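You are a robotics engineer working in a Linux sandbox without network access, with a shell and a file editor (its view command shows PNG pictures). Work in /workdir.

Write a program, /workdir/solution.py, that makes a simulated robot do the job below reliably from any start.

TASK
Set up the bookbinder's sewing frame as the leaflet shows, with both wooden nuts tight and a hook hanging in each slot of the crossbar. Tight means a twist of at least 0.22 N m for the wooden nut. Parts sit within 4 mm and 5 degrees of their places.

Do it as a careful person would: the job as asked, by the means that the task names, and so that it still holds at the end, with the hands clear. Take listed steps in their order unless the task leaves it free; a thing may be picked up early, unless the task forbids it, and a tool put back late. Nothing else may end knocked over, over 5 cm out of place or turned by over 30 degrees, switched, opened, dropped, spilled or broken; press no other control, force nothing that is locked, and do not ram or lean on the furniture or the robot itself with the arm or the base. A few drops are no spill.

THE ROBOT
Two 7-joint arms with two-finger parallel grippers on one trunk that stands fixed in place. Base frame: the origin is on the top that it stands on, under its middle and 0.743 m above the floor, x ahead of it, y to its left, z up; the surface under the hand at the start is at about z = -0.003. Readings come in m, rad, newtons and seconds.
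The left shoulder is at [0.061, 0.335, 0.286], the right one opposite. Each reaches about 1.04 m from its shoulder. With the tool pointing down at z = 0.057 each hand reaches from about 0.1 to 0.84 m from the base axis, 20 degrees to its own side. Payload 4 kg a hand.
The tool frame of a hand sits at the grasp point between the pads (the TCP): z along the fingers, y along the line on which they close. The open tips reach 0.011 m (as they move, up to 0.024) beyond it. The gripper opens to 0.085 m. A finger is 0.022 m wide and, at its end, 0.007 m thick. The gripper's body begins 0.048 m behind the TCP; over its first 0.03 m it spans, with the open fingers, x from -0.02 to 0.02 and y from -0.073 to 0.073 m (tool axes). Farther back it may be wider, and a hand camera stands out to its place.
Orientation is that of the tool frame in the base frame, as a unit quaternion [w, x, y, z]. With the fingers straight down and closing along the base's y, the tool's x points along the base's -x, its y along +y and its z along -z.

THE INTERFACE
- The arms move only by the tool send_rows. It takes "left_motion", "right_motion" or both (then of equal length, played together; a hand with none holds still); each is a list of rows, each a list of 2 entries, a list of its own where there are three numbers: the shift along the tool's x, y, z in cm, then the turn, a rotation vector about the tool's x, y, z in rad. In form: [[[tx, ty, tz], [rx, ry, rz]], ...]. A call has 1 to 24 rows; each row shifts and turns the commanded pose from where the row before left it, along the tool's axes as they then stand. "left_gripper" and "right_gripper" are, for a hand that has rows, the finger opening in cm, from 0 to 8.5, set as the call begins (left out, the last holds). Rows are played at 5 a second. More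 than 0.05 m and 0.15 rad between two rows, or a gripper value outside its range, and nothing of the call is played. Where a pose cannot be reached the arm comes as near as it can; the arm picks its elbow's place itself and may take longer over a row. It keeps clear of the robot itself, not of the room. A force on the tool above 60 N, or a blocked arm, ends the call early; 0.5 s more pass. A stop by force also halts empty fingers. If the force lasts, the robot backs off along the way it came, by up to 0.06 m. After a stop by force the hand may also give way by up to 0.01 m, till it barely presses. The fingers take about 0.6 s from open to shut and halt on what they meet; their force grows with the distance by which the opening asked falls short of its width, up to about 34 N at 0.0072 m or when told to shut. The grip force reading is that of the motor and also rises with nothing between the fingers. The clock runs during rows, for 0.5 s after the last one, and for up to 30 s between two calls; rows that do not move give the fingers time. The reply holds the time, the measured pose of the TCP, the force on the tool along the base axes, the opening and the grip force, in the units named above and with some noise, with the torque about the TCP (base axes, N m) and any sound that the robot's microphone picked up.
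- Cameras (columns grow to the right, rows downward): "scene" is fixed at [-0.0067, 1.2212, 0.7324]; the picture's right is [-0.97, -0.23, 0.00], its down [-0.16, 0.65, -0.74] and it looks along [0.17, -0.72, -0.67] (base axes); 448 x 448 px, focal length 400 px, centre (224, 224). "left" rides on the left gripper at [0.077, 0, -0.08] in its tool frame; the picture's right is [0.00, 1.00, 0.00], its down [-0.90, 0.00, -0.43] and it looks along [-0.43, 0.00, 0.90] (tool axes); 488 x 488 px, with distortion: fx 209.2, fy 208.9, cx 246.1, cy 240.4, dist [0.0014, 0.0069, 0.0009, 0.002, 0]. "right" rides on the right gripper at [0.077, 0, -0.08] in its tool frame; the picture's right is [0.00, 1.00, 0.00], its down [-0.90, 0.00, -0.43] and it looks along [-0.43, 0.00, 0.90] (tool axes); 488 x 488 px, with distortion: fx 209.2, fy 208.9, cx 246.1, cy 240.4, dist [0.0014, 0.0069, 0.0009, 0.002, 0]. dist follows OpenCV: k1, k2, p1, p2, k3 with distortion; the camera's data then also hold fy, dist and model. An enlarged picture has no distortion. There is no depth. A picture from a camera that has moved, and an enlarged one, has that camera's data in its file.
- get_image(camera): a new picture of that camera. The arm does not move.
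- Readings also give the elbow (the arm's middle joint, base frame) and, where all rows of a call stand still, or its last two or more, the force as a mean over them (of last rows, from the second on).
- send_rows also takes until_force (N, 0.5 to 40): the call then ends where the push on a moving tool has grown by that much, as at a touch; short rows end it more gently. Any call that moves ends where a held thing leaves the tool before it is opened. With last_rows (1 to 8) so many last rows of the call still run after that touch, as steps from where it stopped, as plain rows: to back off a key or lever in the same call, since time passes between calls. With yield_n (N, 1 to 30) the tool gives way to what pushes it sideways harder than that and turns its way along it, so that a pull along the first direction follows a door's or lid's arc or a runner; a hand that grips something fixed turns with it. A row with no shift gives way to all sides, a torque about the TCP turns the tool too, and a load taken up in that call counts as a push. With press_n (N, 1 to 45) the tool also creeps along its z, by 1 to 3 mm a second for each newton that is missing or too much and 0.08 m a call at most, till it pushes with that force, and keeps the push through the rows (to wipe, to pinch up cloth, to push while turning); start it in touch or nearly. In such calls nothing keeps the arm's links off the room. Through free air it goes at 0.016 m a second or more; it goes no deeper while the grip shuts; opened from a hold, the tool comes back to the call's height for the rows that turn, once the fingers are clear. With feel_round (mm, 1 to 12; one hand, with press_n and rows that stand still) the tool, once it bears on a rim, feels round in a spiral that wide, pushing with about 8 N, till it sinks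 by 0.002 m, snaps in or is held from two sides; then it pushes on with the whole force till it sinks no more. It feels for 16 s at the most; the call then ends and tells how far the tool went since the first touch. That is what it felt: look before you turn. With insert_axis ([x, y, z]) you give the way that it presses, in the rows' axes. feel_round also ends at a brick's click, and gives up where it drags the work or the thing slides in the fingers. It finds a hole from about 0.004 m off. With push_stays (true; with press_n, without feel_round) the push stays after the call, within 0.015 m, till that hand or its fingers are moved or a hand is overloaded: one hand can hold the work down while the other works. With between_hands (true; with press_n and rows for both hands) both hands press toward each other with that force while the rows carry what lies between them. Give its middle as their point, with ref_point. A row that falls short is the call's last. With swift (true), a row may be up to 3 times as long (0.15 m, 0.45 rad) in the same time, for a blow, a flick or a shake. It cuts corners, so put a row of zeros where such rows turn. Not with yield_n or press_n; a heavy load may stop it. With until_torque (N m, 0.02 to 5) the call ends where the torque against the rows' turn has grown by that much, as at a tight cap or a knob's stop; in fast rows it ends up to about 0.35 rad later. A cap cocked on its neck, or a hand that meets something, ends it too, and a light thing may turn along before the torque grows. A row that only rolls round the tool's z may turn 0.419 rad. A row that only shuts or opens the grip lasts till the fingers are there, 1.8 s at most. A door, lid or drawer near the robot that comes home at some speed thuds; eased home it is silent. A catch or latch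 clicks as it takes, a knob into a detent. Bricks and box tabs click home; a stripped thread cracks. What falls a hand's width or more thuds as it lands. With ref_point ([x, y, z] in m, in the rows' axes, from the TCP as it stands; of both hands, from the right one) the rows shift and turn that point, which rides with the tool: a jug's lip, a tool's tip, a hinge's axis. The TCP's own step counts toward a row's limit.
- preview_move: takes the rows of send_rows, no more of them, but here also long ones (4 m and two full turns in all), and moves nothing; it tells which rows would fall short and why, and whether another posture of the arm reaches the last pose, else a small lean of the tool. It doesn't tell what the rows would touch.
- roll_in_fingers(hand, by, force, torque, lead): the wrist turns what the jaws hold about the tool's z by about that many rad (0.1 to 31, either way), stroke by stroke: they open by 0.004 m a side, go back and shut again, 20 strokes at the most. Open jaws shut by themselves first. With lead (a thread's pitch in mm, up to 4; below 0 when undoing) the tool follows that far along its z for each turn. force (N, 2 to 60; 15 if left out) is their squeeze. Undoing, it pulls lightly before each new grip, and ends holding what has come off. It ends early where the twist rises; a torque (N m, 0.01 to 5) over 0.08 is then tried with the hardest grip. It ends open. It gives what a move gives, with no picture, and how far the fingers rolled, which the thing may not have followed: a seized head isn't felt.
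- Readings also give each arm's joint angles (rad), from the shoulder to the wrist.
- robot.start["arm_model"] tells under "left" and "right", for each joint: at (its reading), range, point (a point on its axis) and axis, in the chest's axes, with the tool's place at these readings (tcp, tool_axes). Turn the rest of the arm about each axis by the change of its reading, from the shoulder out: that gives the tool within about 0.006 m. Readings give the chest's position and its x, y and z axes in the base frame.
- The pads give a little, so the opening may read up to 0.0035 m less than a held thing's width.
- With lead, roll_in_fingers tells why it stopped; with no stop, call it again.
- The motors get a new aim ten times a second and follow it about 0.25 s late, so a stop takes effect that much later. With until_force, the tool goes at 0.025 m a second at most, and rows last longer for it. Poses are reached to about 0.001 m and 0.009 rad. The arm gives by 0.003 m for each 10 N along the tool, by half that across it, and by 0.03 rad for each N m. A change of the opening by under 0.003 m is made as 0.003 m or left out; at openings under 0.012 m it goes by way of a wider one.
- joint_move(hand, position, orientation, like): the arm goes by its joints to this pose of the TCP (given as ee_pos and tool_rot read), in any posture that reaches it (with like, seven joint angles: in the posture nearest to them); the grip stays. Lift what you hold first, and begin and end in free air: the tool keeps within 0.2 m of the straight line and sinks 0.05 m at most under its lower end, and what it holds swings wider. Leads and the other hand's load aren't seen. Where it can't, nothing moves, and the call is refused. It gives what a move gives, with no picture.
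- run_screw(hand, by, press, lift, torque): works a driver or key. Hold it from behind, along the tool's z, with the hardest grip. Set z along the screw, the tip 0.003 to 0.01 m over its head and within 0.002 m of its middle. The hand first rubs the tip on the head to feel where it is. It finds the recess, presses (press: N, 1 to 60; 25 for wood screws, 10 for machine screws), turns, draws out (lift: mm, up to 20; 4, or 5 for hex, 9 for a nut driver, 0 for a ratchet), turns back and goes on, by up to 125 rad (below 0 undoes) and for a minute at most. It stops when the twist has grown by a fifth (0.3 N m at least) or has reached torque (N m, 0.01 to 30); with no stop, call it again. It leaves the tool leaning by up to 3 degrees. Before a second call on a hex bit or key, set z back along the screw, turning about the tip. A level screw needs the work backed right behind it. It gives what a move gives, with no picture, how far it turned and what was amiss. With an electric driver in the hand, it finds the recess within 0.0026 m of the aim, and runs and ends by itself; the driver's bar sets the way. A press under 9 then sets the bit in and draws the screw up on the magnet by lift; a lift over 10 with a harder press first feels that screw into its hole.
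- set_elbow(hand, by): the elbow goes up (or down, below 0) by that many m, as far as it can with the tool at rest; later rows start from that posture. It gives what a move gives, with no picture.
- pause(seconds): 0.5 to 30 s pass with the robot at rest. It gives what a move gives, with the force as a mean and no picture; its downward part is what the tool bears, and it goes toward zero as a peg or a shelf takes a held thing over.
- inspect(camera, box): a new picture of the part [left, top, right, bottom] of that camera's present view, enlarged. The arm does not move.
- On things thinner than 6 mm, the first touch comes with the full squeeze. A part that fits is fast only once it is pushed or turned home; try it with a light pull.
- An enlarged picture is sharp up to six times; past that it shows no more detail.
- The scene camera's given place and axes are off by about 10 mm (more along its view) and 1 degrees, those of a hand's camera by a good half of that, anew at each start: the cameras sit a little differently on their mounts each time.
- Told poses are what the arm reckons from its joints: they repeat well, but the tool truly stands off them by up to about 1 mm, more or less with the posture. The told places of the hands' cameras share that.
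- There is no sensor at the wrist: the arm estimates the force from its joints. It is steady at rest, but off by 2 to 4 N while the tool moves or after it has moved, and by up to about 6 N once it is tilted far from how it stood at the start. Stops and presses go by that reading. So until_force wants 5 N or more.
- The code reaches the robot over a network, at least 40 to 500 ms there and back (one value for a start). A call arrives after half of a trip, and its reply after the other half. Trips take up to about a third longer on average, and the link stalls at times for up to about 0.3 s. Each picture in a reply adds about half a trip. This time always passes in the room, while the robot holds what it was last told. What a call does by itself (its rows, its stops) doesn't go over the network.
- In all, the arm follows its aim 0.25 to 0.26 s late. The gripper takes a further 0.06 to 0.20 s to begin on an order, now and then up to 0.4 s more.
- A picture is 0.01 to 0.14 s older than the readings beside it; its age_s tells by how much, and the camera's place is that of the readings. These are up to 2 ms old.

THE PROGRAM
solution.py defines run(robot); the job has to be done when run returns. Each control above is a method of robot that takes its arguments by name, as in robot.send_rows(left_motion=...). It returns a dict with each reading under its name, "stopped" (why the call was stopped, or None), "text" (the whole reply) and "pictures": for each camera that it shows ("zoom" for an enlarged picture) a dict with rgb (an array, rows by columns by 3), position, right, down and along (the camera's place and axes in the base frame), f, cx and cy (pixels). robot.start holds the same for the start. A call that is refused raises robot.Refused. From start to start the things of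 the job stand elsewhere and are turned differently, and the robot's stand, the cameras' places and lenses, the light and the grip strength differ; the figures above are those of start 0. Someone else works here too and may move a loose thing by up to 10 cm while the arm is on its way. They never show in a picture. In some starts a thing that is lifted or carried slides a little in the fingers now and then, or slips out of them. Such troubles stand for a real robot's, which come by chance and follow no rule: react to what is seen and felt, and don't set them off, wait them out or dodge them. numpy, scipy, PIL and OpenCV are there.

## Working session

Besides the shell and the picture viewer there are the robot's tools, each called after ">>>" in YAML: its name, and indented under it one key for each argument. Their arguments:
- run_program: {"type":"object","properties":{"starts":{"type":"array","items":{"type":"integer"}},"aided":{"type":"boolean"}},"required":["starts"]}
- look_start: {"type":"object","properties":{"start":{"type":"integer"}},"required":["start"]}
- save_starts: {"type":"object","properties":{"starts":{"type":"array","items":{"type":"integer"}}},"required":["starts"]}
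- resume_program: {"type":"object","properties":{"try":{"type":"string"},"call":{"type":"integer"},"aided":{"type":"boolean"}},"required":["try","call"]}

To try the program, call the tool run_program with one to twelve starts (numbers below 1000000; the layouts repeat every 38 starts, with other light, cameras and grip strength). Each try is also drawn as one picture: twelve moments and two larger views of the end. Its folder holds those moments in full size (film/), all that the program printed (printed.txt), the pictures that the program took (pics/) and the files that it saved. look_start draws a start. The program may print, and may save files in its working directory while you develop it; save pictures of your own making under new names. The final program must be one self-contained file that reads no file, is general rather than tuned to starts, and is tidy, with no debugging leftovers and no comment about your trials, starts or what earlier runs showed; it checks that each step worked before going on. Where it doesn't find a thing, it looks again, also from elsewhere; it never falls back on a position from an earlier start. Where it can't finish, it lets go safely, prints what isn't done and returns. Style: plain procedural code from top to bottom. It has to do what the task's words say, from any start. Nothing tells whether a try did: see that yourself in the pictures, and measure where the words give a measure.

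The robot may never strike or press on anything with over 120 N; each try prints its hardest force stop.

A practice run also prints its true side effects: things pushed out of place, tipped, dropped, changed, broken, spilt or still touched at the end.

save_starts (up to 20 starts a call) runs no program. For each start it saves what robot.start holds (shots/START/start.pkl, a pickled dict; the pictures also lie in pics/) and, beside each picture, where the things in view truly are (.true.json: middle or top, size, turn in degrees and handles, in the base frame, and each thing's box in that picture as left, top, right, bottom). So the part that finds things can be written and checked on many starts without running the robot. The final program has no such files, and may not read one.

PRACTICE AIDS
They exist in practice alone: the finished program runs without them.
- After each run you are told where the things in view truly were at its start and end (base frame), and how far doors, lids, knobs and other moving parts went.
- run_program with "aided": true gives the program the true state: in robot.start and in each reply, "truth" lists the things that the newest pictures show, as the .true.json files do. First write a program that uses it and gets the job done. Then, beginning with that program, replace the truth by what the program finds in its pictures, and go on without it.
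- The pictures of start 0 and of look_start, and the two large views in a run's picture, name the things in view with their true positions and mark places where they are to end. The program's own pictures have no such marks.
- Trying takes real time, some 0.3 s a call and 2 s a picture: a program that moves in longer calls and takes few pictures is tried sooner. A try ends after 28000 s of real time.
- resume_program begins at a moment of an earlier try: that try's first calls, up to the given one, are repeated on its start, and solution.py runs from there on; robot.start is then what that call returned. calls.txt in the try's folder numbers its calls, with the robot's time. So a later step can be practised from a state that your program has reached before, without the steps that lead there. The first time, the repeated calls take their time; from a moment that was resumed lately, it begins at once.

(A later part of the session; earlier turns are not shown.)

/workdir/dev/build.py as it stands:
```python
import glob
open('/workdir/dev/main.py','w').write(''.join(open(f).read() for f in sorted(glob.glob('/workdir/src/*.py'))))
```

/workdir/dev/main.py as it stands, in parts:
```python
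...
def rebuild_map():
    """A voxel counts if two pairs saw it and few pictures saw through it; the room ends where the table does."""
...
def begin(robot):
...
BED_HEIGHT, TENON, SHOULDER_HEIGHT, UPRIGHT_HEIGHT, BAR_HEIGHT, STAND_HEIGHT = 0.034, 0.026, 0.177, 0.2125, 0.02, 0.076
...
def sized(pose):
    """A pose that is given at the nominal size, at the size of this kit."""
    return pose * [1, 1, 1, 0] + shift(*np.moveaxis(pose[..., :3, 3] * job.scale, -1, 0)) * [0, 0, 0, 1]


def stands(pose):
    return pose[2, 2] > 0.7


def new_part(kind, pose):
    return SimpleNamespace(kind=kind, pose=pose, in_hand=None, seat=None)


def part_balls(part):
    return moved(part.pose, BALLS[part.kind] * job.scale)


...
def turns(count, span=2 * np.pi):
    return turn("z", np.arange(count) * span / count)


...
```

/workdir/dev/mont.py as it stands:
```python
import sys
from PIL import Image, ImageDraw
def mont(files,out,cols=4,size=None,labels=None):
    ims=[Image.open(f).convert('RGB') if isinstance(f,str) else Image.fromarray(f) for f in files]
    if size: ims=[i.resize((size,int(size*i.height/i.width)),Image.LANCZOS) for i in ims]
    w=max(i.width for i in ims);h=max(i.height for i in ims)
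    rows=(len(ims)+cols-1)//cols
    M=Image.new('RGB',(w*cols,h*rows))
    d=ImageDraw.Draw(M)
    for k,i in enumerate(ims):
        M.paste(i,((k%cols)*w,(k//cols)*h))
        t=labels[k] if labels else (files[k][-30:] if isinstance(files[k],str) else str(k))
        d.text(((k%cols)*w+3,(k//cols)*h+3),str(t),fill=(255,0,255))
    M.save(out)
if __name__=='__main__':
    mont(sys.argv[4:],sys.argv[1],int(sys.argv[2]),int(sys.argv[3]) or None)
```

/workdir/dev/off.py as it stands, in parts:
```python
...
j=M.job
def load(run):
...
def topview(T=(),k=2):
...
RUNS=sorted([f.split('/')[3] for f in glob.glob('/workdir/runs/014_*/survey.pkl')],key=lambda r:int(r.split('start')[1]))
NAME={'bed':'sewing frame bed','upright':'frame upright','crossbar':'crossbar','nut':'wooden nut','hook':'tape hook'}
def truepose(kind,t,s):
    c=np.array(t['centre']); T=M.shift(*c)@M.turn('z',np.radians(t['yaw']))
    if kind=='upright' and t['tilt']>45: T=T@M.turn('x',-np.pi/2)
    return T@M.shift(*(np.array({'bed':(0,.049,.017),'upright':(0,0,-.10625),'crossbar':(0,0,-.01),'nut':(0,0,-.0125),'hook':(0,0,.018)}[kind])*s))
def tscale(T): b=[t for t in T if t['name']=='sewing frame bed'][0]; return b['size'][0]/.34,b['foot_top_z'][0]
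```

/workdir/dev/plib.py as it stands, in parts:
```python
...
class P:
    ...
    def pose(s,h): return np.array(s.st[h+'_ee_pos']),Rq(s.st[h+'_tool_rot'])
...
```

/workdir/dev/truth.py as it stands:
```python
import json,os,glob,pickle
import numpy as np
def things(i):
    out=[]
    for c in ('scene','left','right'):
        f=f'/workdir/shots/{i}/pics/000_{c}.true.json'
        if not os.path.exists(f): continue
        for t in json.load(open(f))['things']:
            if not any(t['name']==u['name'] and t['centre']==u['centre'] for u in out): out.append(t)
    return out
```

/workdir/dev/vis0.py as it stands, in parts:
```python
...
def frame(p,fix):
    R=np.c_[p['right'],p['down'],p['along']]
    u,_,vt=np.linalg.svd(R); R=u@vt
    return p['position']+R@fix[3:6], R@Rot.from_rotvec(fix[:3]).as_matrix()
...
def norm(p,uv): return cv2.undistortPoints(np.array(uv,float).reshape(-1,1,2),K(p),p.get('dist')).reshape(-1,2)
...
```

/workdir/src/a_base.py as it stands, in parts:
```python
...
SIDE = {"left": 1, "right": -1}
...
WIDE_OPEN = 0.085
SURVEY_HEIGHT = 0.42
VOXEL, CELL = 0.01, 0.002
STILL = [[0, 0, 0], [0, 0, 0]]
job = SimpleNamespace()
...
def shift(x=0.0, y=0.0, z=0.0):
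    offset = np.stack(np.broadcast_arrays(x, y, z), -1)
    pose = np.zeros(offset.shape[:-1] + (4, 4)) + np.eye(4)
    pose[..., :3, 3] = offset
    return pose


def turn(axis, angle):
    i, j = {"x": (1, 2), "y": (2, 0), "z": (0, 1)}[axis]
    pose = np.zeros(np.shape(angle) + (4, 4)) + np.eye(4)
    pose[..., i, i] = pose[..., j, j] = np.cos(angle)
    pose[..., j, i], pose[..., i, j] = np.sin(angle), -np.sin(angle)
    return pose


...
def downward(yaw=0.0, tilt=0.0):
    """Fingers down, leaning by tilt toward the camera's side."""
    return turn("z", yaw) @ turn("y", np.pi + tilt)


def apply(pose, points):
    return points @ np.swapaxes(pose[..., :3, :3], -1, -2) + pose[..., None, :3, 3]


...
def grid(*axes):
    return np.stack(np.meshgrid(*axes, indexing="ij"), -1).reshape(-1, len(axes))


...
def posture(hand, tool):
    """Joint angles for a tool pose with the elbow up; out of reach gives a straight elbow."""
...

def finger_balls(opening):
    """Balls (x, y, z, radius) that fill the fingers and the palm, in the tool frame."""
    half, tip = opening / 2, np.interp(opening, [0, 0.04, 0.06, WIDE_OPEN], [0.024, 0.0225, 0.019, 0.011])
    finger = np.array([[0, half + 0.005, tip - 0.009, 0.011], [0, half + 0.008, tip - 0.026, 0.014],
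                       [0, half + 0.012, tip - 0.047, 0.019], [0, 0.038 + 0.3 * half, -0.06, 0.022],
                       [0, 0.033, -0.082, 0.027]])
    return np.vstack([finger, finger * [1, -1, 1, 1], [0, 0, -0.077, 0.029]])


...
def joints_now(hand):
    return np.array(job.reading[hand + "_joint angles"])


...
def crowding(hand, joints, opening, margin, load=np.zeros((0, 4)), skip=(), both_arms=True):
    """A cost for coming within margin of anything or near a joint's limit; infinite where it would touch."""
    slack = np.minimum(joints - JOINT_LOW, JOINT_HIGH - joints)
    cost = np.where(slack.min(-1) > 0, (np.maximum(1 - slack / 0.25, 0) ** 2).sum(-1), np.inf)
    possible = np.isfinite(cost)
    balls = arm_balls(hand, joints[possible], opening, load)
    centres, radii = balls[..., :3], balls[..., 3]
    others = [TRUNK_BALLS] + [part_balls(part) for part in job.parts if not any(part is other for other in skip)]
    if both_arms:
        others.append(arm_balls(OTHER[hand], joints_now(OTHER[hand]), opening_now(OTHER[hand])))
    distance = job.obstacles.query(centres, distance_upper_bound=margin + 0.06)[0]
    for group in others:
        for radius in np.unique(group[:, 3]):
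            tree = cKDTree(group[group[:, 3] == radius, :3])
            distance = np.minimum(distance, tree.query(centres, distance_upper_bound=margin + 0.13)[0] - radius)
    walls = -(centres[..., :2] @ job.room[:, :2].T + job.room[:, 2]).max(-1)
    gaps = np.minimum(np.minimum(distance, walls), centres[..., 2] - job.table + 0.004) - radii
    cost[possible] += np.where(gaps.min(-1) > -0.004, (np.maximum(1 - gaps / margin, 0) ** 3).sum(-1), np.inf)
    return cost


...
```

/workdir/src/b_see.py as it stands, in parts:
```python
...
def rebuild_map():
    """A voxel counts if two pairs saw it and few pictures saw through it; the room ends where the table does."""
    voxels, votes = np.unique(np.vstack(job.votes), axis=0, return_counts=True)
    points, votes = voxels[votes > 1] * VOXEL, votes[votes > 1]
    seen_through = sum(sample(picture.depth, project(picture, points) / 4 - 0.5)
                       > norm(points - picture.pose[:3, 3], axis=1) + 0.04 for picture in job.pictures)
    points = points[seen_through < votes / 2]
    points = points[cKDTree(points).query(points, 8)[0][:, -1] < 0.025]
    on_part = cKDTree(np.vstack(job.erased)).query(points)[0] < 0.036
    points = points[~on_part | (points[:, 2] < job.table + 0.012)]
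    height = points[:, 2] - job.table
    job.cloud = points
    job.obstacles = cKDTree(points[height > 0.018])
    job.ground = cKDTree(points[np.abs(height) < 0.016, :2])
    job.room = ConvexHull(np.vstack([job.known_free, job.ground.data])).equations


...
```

```bash
cd /workdir; ls runs/005_start4/pics/*.png runs/011_start23/pics/*.png | tr '\n' ' '; python dev/mont.py /tmp/m.png 6 260 runs/005_start4/pics/*zoom.png runs/011_start23/pics/*zoom.png
```

```text
runs/005_start4/pics/000_left.png runs/005_start4/pics/000_right.png runs/005_start4/pics/000_scene.png runs/005_start4/pics/002_left.png runs/005_start4/pics/003_zoom.png runs/005_start4/pics/006_left.png runs/005_start4/pics/007_zoom.png runs/005_start4/pics/009_left.png runs/005_start4/pics/010_zoom.png runs/005_start4/pics/013_left.png runs/005_start4/pics/014_zoom.png runs/005_start4/pics/017_left.png runs/005_start4/pics/018_zoom.png runs/005_start4/pics/020_left.png runs/005_start4/pics/021_zoom.png runs/005_start4/pics/024_left.png runs/005_start4/pics/025_zoom.png runs/005_start4/pics/036_left.png runs/005_start4/pics/037_zoom.png runs/005_start4/pics/038_zoom.png runs/005_start4/pics/039_zoom.png runs/011_start23/pics/000_left.png runs/011_start23/pics/000_right.png runs/011_start23/pics/000_scene.png runs/011_start23/pics/013_scene.png runs/011_start23/pics/018_scene.png runs/011_start23/pics/032_scene.png runs/011_start23/pics/037_zoom.png runs/011_start23/pics/041_left.png runs/011_start23/pics/044_left.png runs/011_start23/pics/045_zoom.png runs/011_start23/pics/048_zoom.png runs/011_start23/pics/051_scene.png runs/011_start23/pics/056_zoom.png runs/011_start23/pics/060_zoom.png runs/011_start23/pics/063_zoom.png runs/011_start23/pics/066_zoom.png runs/011_start23/pics/069_zoom.png runs/011_start23/pics/072_zoom.png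 runs/011_start23/pics/075_zoom.png runs/011_start23/pics/078_scene.png 
```

View /tmp/m.png

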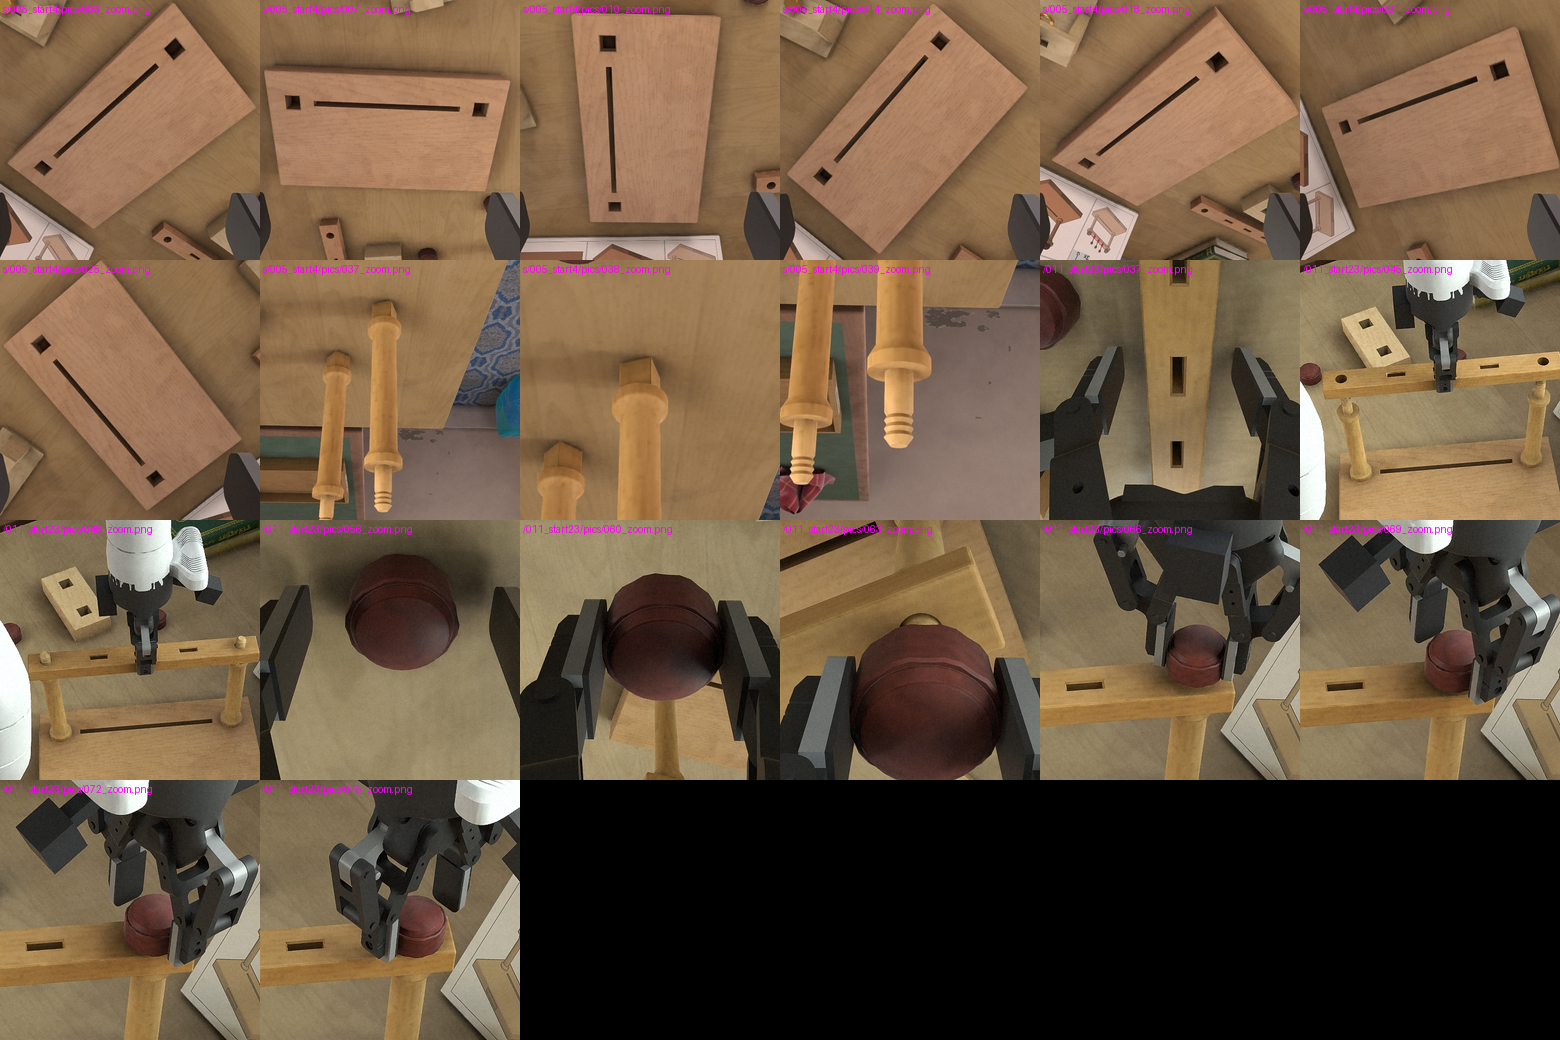

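```bash
cd /workdir; cat > src/e_plan.py <<'E'


# ---------------------------------------------------------------- planning a move

WIDTH = {"crossbar": 0.034, "nut": 0.04, "hook": 0.02}
ENTRY = {"upright": TENON, "crossbar": UPRIGHT_HEIGHT - SHOULDER_HEIGHT, "nut": 0.0155, "hook": 0.052}
SYMMETRY = {"upright": 4, "crossbar": 2, "nut": 12, "hook": 2}
BEST_TILT = {"upright": -0.45, "crossbar": 0.0, "nut": 0.0, "hook": 0.0}


def tilt_of(tools):
    return np.arctan2(tools[..., 2, 0], -tools[..., 2, 2])


def grip_width(kind, pose):
    return job.scale * WIDTH.get(kind, 0.014 if stands(pose) else 0.024)


def tool_over(place, width, yaw, tilt):
    """The tool pose that holds something of this width with the finger tips just clear of the place under it."""
    height = 0.003 + PAD * np.cos(tilt) + 0.011 * np.abs(np.sin(tilt))
    return shift(*place[:2], place[2] + height) @ downward(yaw, tilt) @ shift(z=PAD - tip_length(width))


def grasps(kind, pose):
    """Tool poses that take a part as it rests, and a cost for each."""
    axis = pose[:3, 0 if stands(pose) else 2]
    count = 24 if stands(pose) and kind in ("upright", "nut") else 2
    yaws, tilts = grid(np.arctan2(axis[1], axis[0]) + np.arange(count) * 2 * np.pi / count,
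                       np.arange(-5, 6) * 0.15 if stands(pose) else np.arange(-6, 7) * 0.15).T
    if kind == "crossbar":
        places = [((x, 0, 0), 30 * abs(x)) for x in (0, -0.03, 0.03, -0.06, 0.06)]
    elif kind == "upright":
        places = [((0, 0, SHOULDER_HEIGHT if stands(pose) else 0.135), 0)]
    else:
        places = [((0, 0, 0 if stands(pose) else 0.008), 0)]
    tools, costs = [], []
    for place, cost in places:
        x, y, z = apply(pose, np.array([place]) * job.scale)[0]
        tools.append(tool_over((x, y, z if stands(pose) else job.table), grip_width(kind, pose), yaws, tilts))
        costs.append(cost + tilts**2)
    return np.vstack(tools), np.hstack(costs)


def reach_cost(hand, tools, width, part, rise=HOVER):
    """What it costs to come down on these tool poses with the fingers open."""
    joints = posture(hand, np.stack([tools, shift(z=rise) @ tools]))
    cost = crowding(hand, joints, min(width + SPARE, WIDE_OPEN), 0.04, skip=[part], both_arms=False).sum(0)
    return np.where(np.abs(joints[0] - joints[1]).max(-1) < 1.0, cost, np.inf)


def place_cost(hand, tools, width, part):
    cost = np.full(tools.shape[:-2], np.inf)
    fair = np.abs(tilt_of(tools)) < 0.93
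    cost[fair] = (reach_cost(hand, tools[fair], width, part, HOVER + ENTRY[part.kind])
                  + 4 * (tilt_of(tools[fair]) - BEST_TILT[part.kind]) ** 2)
    return cost


def plan_move(part, pose, goals):
    """The cheapest way to take a part from pose to one of goals: its cost, the hand and the grasp."""
    picks, costs = grasps(part.kind, pose)
    width, options = grip_width(part.kind, pose), []
    for hand in SIDE:
        effort = 0.1 * np.minimum(norm(posture(hand, shift(z=HOVER) @ picks) - joints_now(hand), axis=-1), 3)
        total = costs + effort + reach_cost(hand, picks, width, part)
        fair = np.isfinite(total)
        total[fair] += place_cost(hand, goals[:, None] @ inv(pose) @ picks[fair], width, part).min(0)
        options.append((total.min(), hand, picks[total.argmin()]))
    return min(options, key=lambda option: option[0])


def goals_of(seat):
    """The poses in which a part fills this seat."""
    return (np.eye(4) if seat.base is None else seat.base.pose) @ seat.pose @ turns(seat.symmetry)


def new_seat(kind, base, pose):
    return SimpleNamespace(kind=kind, base=base, pose=pose, symmetry=SYMMETRY[kind], entry=ENTRY[kind] * job.scale)
E
python - <<'E'
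s=open('/workdir/src/a_base.py').read()
s=s.replace('''def finger_balls(opening):
    """Balls (x, y, z, radius) that fill the fingers and the palm, in the tool frame."""
    half, tip = opening / 2, np.interp(opening, [0, 0.04, 0.06, WIDE_OPEN], [0.024, 0.0225, 0.019, 0.011])
''','''def tip_length(opening):
    """How far the finger tips reach beyond the TCP."""
    return np.interp(opening, [0, 0.04, 0.06, WIDE_OPEN], [0.024, 0.0225, 0.019, 0.011])


def finger_balls(opening):
    """Balls (x, y, z, radius) that fill the fingers and the palm, in the tool frame."""
    half, tip = opening / 2, tip_length(opening)
''')
s=s.replace('''SURVEY_HEIGHT = 0.42
''','''SPARE = 0.028  # how much wider than a part the fingers come down on it
PAD = 0.01  # from the finger tips back to where they hold a part
HOVER = 0.07
SURVEY_HEIGHT = 0.42
''')
open('/workdir/src/a_base.py','w').write(s)
E
cat > dev/t5.py <<'E'
# planner feasibility with true poses on the surveyed maps
from off import *
for r in RUNS[int(sys.argv[1])::2]:
    T=load(r); j.scale,j.table=tscale(T); s=j.scale; t0=time.time()
    parts={k:[M.new_part(k,truepose(k,t,s)) for t in T if t['name']==NAME[k]] for k in NAME}
    for k in parts:
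        for p in parts[k]: j.parts.append(p); j.erased.append(M.part_balls(p)[:,:3])
    M.rebuild_map(); bed=parts['bed'][0]; bar=parts['crossbar'][0]; out=[]
    for kind,base,poses in (('upright',bed,[M.shift(x,0,-.026) for x in M.POST_X]),('crossbar',bed,[M.shift(z=.151)]),('nut',bar,[M.shift(x,0,.02) for x in M.POST_X]),('hook',bar,[M.shift(x,0,.02) for x in M.SLOT_X])):
        seats=[M.new_seat(kind,base,M.sized(p)) for p in poses]; loose=list(parts[kind])
        while seats:
            c,h,g,p,se=min(((*M.plan_move(p,p.pose,M.goals_of(se)),p,se) for p in loose for se in seats),key=lambda o:o[0])
            out.append('%s %s%.1f/%.0f'%(kind[0],h[0].upper(),c,np.degrees(M.tilt_of(g)))); p.pose=M.goals_of(se)[0]; loose=[q for q in loose if q is not p]; seats=[q for q in seats if q is not se]
    print(r[4:],' | '.join(out),'(%.0fs)'%(time.time()-t0),flush=True)
E
python dev/build.py; (timeout 560 python dev/t5.py 0 > /tmp/o0 2>&1 &  sleep 2; timeout 560 python dev/t5.py 1 > /tmp/o1 2>&1; wait); cat /tmp/o0 /tmp/o1
```

```text
start2 u L0.3/-17 | u L0.4/-26 | c L6.4/-0 | n L2.2/9 | n L9.4/17 | h L2.3/-9 | h L2.6/-9 | h L3.2/-9 (2s)
start4 u L0.3/-17 | u L0.3/-17 | c Linf/-43 | n L3.6/-0 | n Linf/-43 | h L1.8/-9 | h L2.3/-9 | h L2.4/-9 (2s)
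start7 u L0.3/-17 | u L0.4/-26 | c Linf/-43 | n L1.5/-0 | n L3.8/-9 | h L1.7/9 | h L2.0/-9 | h L2.4/-0 (3s)
start13 u L0.3/-17 | u R10.5/52 | c L6.9/9 | n L1.4/-9 | n R4.5/-9 | h R1.7/-9 | h R1.7/-9 | h L1.8/9 (2s)
start17 u L0.3/-17 | u L0.3/-17 | c Linf/-43 | n L5.9/26 | n Linf/-43 | h R1.5/9 | h R1.6/-9 | h R1.7/9 (3s)
start26 u L0.4/-17 | u L0.4/-17 | c Linf/-43 | n L5.8/-9 | n L9.1/-43 | h L1.9/-9 | h L1.9/-9 | h L2.4/-9 (2s)
start3 u L0.3/-17 | u L0.4/-17 | c Linf/-43 | n L2.2/17 | n L3.4/17 | h L3.2/17 | h L3.7/-26 | h L5.6/34 (2s)
start5 u L0.4/-17 | u L0.6/-34 | c Linf/-43 | n Linf/-43 | n Linf/-43 | h L2.6/9 | h L3.0/17 | h L4.0/-26 (1s)
start8 u L0.3/-17 | u L0.3/-26 | c L6.9/-0 | n L2.5/9 | n L3.2/-17 | h R1.7/-9 | h R2.0/9 | h L2.0/-9 (3s)
start14 u R0.3/-26 | u L0.5/-17 | c Linf/-43 | n L3.7/-0 | n Linf/-43 | h R2.2/17 | h R2.9/26 | h L2.9/9 (2s)
start24 u L0.3/-17 | u L0.5/-26 | c Linf/-43 | n L5.4/-17 | n Linf/-43 | h L2.1/-9 | h L2.2/9 | h L2.3/-9 (2s)
start36 u L0.3/-17 | u L0.3/-17 | c Linf/-43 | n L2.2/9 | n L6.1/-0 | h L2.0/9 | h L2.0/9 | h L2.1/9 (2s)
```

```bash
cd /workdir; python - <<'E'
s=open('/workdir/src/b_see.py').read()
s=s.replace('''    job.obstacles = cKDTree(points[height > 0.018])
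    job.ground = cKDTree(points[np.abs(height) < 0.016, :2])
''','''    level = np.median(height[cKDTree(points[:, :2]).query(points[:, :2], 25)[1]], 1)
    job.obstacles = cKDTree(points[(height > 0.045) | (np.minimum(height, level) > 0.018)])
    job.ground = cKDTree(points[(np.abs(height) < 0.016) & (level < 0.018), :2])
''')
open('/workdir/src/b_see.py','w').write(s)
E
cat > /tmp/a.py <<'E'
import sys; sys.path.insert(0,'/workdir/dev')
from off import *
ims=[]
for r in ['014_start%d'%k for k in (4,5,7,14,17,24)]:
    T=load(r); j.scale,j.table=tscale(T); s=j.scale
    for k in NAME:
        for t in T:
            if t['name']==NAME[k]: p=M.new_part(k,truepose(k,t,s)); j.parts.append(p); j.erased.append(M.part_balls(p)[:,:3])
    M.rebuild_map(); j.cloud=np.vstack([j.obstacles.data,np.c_[j.ground.data,np.full(j.ground.n,-.04)]])
    ims.append(topview(T,4)[50:750])
mont(ims,'/tmp/m.png',3)
E
python /tmp/a.py;  (timeout 560 python dev/t5.py 0 > /tmp/o0 2>&1 &  sleep 2; timeout 560 python dev/t5.py 1 > /tmp/o1 2>&1; wait); cat /tmp/o0 /tmp/o1
```

```text
start2 u L0.3/-17 | u L0.4/-26 | c L2.9/-0 | n L1.3/9 | n L6.5/17 | h L2.3/-9 | h L2.6/-9 | h L3.2/-9 (3s)
start4 u L0.3/-17 | u L0.3/-17 | c L5.7/26 | n L1.1/9 | n L1.1/9 | h L1.8/-9 | h L2.3/-9 | h L2.4/-9 (3s)
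start7 u L0.3/-17 | u L0.4/-26 | c L2.1/-17 | n L1.1/9 | n L1.7/-17 | h L1.7/9 | h L2.0/-9 | h L2.4/-0 (4s)
start13 u L0.3/-17 | u R5.8/52 | c R1.2/-9 | n L1.3/9 | n R1.4/-9 | h R1.7/-9 | h R1.7/-9 | h L1.8/9 (3s)
start17 u L0.3/-17 | u L0.3/-17 | c R4.1/9 | n R1.2/9 | n R1.6/-17 | h R1.5/9 | h R1.6/-9 | h R1.7/9 (5s)
start26 u L0.4/-17 | u L0.4/-17 | c Linf/-43 | n L1.1/9 | n L1.4/-9 | h L1.9/-9 | h L1.9/-9 | h L2.4/-9 (3s)
start3 u L0.3/-17 | u L0.4/-17 | c L1.1/9 | n L1.5/-9 | n L1.6/17 | h L3.2/17 | h L3.7/-26 | h L5.6/34 (2s)
start5 u L0.4/-17 | u L0.6/-34 | c L4.9/9 | n L1.2/9 | n L1.2/9 | h L2.6/9 | h L3.0/17 | h L4.0/-26 (3s)
start8 u L0.3/-17 | u L0.3/-26 | c L1.3/-9 | n L1.2/9 | n L1.5/-17 | h R1.7/-9 | h R2.0/9 | h L2.0/-9 (4s)
start14 u R0.3/-26 | u L0.5/-17 | c L3.8/17 | n L1.2/9 | n L1.2/-9 | h R2.2/17 | h R2.9/26 | h L2.9/9 (4s)
start24 u L0.3/-17 | u L0.5/-26 | c L5.3/-17 | n L1.2/9 | n L1.4/-9 | h L2.1/-9 | h L2.2/9 | h L2.3/-9 (3s)
start36 u L0.3/-17 | u L0.3/-17 | c L3.3/9 | n L1.3/9 | n L1.4/9 | h L2.0/9 | h L2.0/9 | h L2.1/9 (3s)
```

View /tmp/m.png

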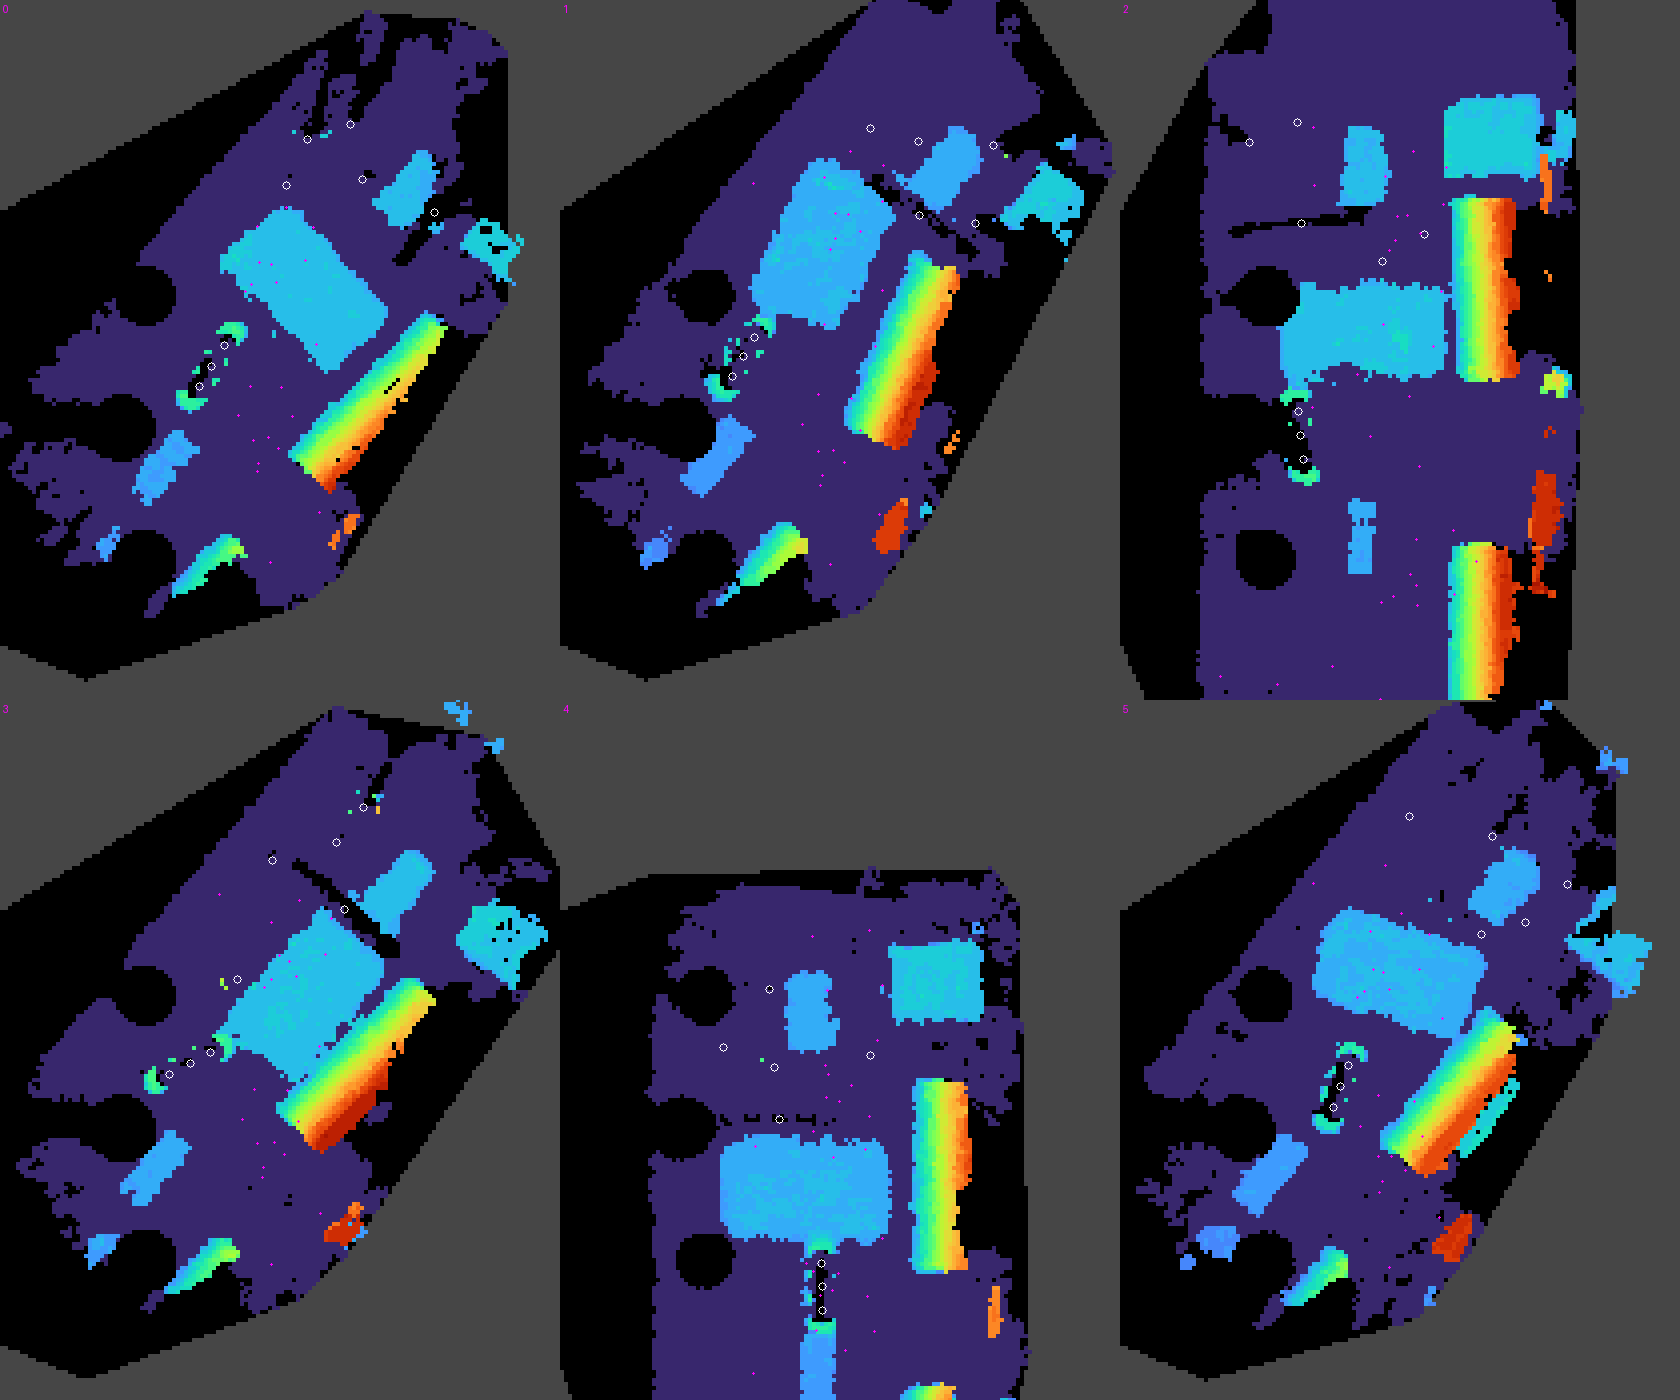

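```bash
cd /workdir; sed -i 's/^SPARE = 0.028/SPARE = 0.016/' src/a_base.py; python - <<'E'
s=open('/workdir/src/a_base.py').read()
s=s.replace("distance = job.obstacles.query(centres, distance_upper_bound=margin + 0.06)[0]","distance = job.obstacles.query(centres, distance_upper_bound=margin + 0.06)[0] + VOXEL / 2")
open('/workdir/src/a_base.py','w').write(s)
E
cat > dev/t6.py <<'E'
# planner feasibility with true poses on synthetic maps of all layouts
from off import *
def synth(i):
    T=things(i if i!=9 else 47); d=pickle.load(open(f'/workdir/shots/{i}/start.pkl','rb'))
    class R: start=d
    M.begin(R); j.scale,j.table=tscale(T); s=j.scale; X=[]
    for t in T:
        if t['name'] in list(NAME.values())[1:]: continue
        a,b,c=t['size']; z0,z1=t['foot_top_z']; P=M.shift(*t['centre'][:2],0)@M.turn('z',np.radians(t['yaw']))
        if t['name']=='hook stand': b=.034
        g=M.grid(np.linspace(-a/2-.005,a/2+.005,int(a/.01)+2),np.linspace(-b/2-.005,b/2+.005,int(b/.01)+2),np.linspace(z0,z1,int((z1-z0)/.01)+2))
        if t['name']=='leaflet':
            sg=np.sign((P[:2,3]-[0,0])@P[:2,1]); g=g[np.abs((g[:,1]*sg+b/2)/b*(z1-z0)+z0-g[:,2])<.012]
        X.append(M.apply(P,g))
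    X=np.vstack(X); parts={k:[M.new_part(k,truepose(k,t,s)) for t in T if t['name']==NAME[k]] for k in NAME}
    for k in parts: j.parts+=parts[k]
    B=np.vstack([M.part_balls(p)[:,:3] for p in j.parts]); X=X[(M.cKDTree(B).query(X)[0]>.036)&(X[:,2]>j.table+.018)]
    j.obstacles=M.cKDTree(X); j.room=np.array([[1,0,-5.]]); return T,parts
if __name__=='__main__':
  for i in range(int(sys.argv[1]),38,2):
    T,parts=synth(i); bed=parts['bed'][0]; bar=parts['crossbar'][0]; out=[]
    for kind,base,poses in (('upright',bed,[M.shift(x,0,-.026) for x in M.POST_X]),('crossbar',bed,[M.shift(z=.151)]),('nut',bar,[M.shift(x,0,.02) for x in M.POST_X]),('hook',bar,[M.shift(x,0,.02) for x in M.SLOT_X])):
        seats=[M.new_seat(kind,base,M.sized(p)) for p in poses]; loose=list(parts[kind])
        while seats and loose:
            c,h,g,p,se=min(((*M.plan_move(p,p.pose,M.goals_of(se)),p,se) for p in loose for se in seats),key=lambda o:o[0])
            out.append('%s %s%.1f/%.0f'%(kind[0],h[0].upper(),c,np.degrees(M.tilt_of(g)))+('@%.0f'%(100*(np.linalg.inv(p.pose)@g@M.shift(z=.012))[0,3]) if kind=='crossbar' else '')); p.pose=M.goals_of(se)[0]; loose=[q for q in loose if q is not p]; seats=[q for q in seats if q is not se]
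    print(i,' | '.join(out),flush=True)
E
python dev/build.py; (timeout 560 python dev/t6.py 0 > /tmp/o0 2>&1 &  sleep 2; timeout 560 python dev/t6.py 1 > /tmp/o1 2>&1; wait); cat /tmp/o0 /tmp/o1 | sort -n;  python dev/t5.py 0 | cut -d'|' -f1,3
```

```text
0 u L0.3/-17 | u L0.5/-17 | c L1.4/9@0 | n L2.1/9 | n L2.2/-9 | h L2.1/9 | h L2.3/17 | h L2.8/-17
1 u L0.4/-17 | u L0.4/-17 | c L3.2/9@0 | n R2.1/9 | n L2.2/9 | h L2.3/9 | h L2.4/-9
2 u L0.3/-17 | u L0.3/-26 | c L2.9/17@3 | n L2.0/-9 | n L4.8/17 | h L2.1/9 | h L2.2/9 | h L2.3/9
3 u L0.3/-17 | u L0.3/-17 | c L1.4/9@-0 | n L2.1/-9 | n L2.3/-17 | h L3.2/17 | h L3.9/26 | h L6.1/34
4 u L0.3/-17 | u L0.3/-17 | c L1.5/9@-0 | n L1.9/-9 | n L2.0/9 | h L2.2/9 | h L2.4/9 | h L2.8/9
5 u L0.3/-17 | u L0.6/-34 | c L2.4/9@3 | n L1.9/-9 | n L2.0/-9 | h L2.7/9 | h R3.0/26 | h L4.1/26
6 u L0.3/-17 | u L0.4/-17 | c L1.3/9@0 | n L2.0/9 | n L2.0/9 | h L2.2/9 | h L2.2/9 | h L2.2/-9
7 u L0.3/-17 | u L0.5/-26 | c L2.4/-17@0 | n L1.9/9 | n L2.3/-17 | h L2.3/-9 | h L2.4/-9 | h L2.5/-9
8 u L0.2/-17 | u L0.3/-26 | c L1.5/9@0 | n L2.0/-9 | n L2.2/-17 | h R2.2/9 | h R2.2/9 | h L2.3/-9
9 u L0.3/-17 | u L0.3/-17 | c L2.6/9@0 | n L2.0/9 | n L2.1/-17 | h L2.1/9 | h L2.1/9 | h L2.2/9
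10 u L0.2/-17 | u L0.3/-17 | c L1.4/-9@-0 | n L1.9/-9 | n L2.2/-17 | h L2.3/9 | h L2.3/9 | h L2.6/9
11 u L0.3/-17 | u L0.3/-26 | c L1.4/9@-0 | n L2.0/9 | n L2.0/-9 | h L2.3/9 | h L2.6/17 | h L3.4/17
12 u L0.3/-17 | u L0.5/-26 | c L1.3/9@0 | n L2.0/9 | n L2.1/-9 | h L2.2/9 | h L2.2/9 | h L2.2/9
13 u L0.3/-17 | u R5.6/52 | c L1.4/9@0 | n L2.1/9 | n R2.2/9 | h L2.3/9 | h R2.3/-9 | h R2.4/9
14 u R0.3/-17 | u L0.3/-17 | c L2.6/-9@-0 | n L2.0/9 | n L2.0/9 | h R2.2/17 | h L2.6/-17 | h L3.2/9
15 u R0.3/-17 | u R0.3/-17 | c L1.3/9@0 | n R2.1/-9 | n R2.3/-17 | h L2.3/9 | h L2.4/9 | h L2.5/17
16 u L0.3/-17 | u L0.3/-17 | c L1.7/-9@-0 | n L2.1/-9 | n L2.9/-26 | h L2.4/-17 | h L2.6/-17 | h L3.3/-17
17 u R0.3/-17 | c L1.5/9@-0 | n L1.9/9 | n R2.2/-9 | h R2.2/9 | h R2.2/9 | h R2.3/9
18 u L0.2/-17 | u L0.3/-17 | c L1.6/9@0 | n L2.2/9 | n R3.0/26 | h L2.2/-9 | h L2.2/9 | h L2.3/-9
19 u L0.3/-17 | u L0.3/-17 | c L1.5/9@0 | n L2.0/-9 | n L2.1/-9 | h L2.4/-17 | h R2.6/17 | h L3.8/-26
20 u L0.3/-17 | u L0.3/-17 | c L1.5/9@0 | n L2.2/-9 | n L2.2/-9 | h R2.0/9 | h R2.0/9 | h R2.1/9
21 u R0.2/-17 | u L0.3/-17 | c R3.4/9@6 | n L2.1/9 | n L2.1/9 | h R2.2/9 | h R2.5/17 | h R3.3/-26
22 u L0.3/-17 | u L0.3/-17 | c L1.6/-9@-0 | n L2.0/-9 | n L2.0/-9 | h L2.1/9 | h L2.3/17 | h L2.7/17
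23 u L0.2/-17 | u L0.3/-17 | c L1.5/-9@-0 | n L2.0/-9 | n L2.0/-9 | h L2.3/9 | h L2.5/9 | h L2.6/-9
24 u L0.4/-17 | u L0.5/-26 | c L1.5/-9@-0 | n L2.0/-9 | n L2.0/9 | h L2.1/9 | h L2.1/9 | h L2.1/9
25 u L0.2/-17 | u L0.3/-17 | c L1.8/9@0 | n L2.1/9 | n L2.2/-9 | h R2.2/-9 | h L2.2/9 | h R2.2/-9
26 u L0.3/-17 | u R0.3/-26 | c L2.1/9@0 | n L2.0/9 | n L2.2/-9 | h L2.2/-9 | h L2.2/-9 | h L2.2/-9
27 u R0.3/-17 | u R0.4/-17 | c L1.6/9@-0 | n R2.1/-9 | n R2.1/-9 | h R2.1/9 | h R2.1/9 | h R2.1/9
28 u L0.3/-17 | u L0.3/-17 | c L1.3/9@0 | n L2.1/-9 | n L2.1/9 | h L2.1/9 | h L2.1/9 | h L2.1/-9
29 u L0.3/-17 | u L0.4/-17 | c L4.6/9@-6 | n L2.0/9 | n L6.2/-34 | h L2.2/9 | h L2.2/9 | h L2.2/-9
30 u L0.3/-17 | u L0.3/-17 | c L1.5/9@0 | n L2.1/9 | n L2.1/9 | h L4.9/-34 | h L5.0/-26 | h L6.6/-34
31 u L0.2/-17 | u L0.3/-17 | c L2.8/-26@-0 | n L2.2/-9 | n L2.2/-9 | h L2.2/-9 | h L2.3/-9 | h L2.4/-9
32 u L0.3/-17 | u L0.3/-17 | c L2.2/9@-0 | n L2.1/9 | n L2.2/-9 | h L2.1/9 | h L2.1/9 | h L2.1/-9
33 u L0.3/-17 | u L0.3/-17 | c L1.3/-9@-0 | n L2.1/-9 | n L2.1/9 | h L2.2/-9 | h L2.4/-9 | h L2.7/-17
34 u L0.3/-17 | u L0.4/-26 | c L3.5/-17@-0 | n L1.9/9 | n L1.9/9 | h L2.1/9 | h L2.1/9 | h L2.1/-9
35 u L0.3/-17 | u R0.4/-26 | c R1.8/9@-0 | n L2.1/9 | n R2.3/-9 | h R2.1/9 | h R2.1/9 | h R2.2/9
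36 u L0.3/-17 | u L0.3/-17 | c L2.4/-9@-3 | n L2.1/-9 | n L2.2/-9 | h L2.2/-9 | h L2.2/-9 | h L2.3/-9
37 u L0.3/-17 | u L0.4/-17 | c L2.3/9@3 | n L2.1/9 | n R2.2/9 | h L2.3/9 | h L2.3/9 | h L2.6/17
start2 u L0.3/-17 | c L2.8/-9 
start4 u L0.3/-17 | c L4.4/-17 
start7 u L0.3/-17 | c L2.3/-17 
start13 u L0.3/-17 | c R1.4/-9 
start17 u L0.3/-17 | c R3.1/17 
start26 u L0.4/-17 | c L4.3/-9 
```

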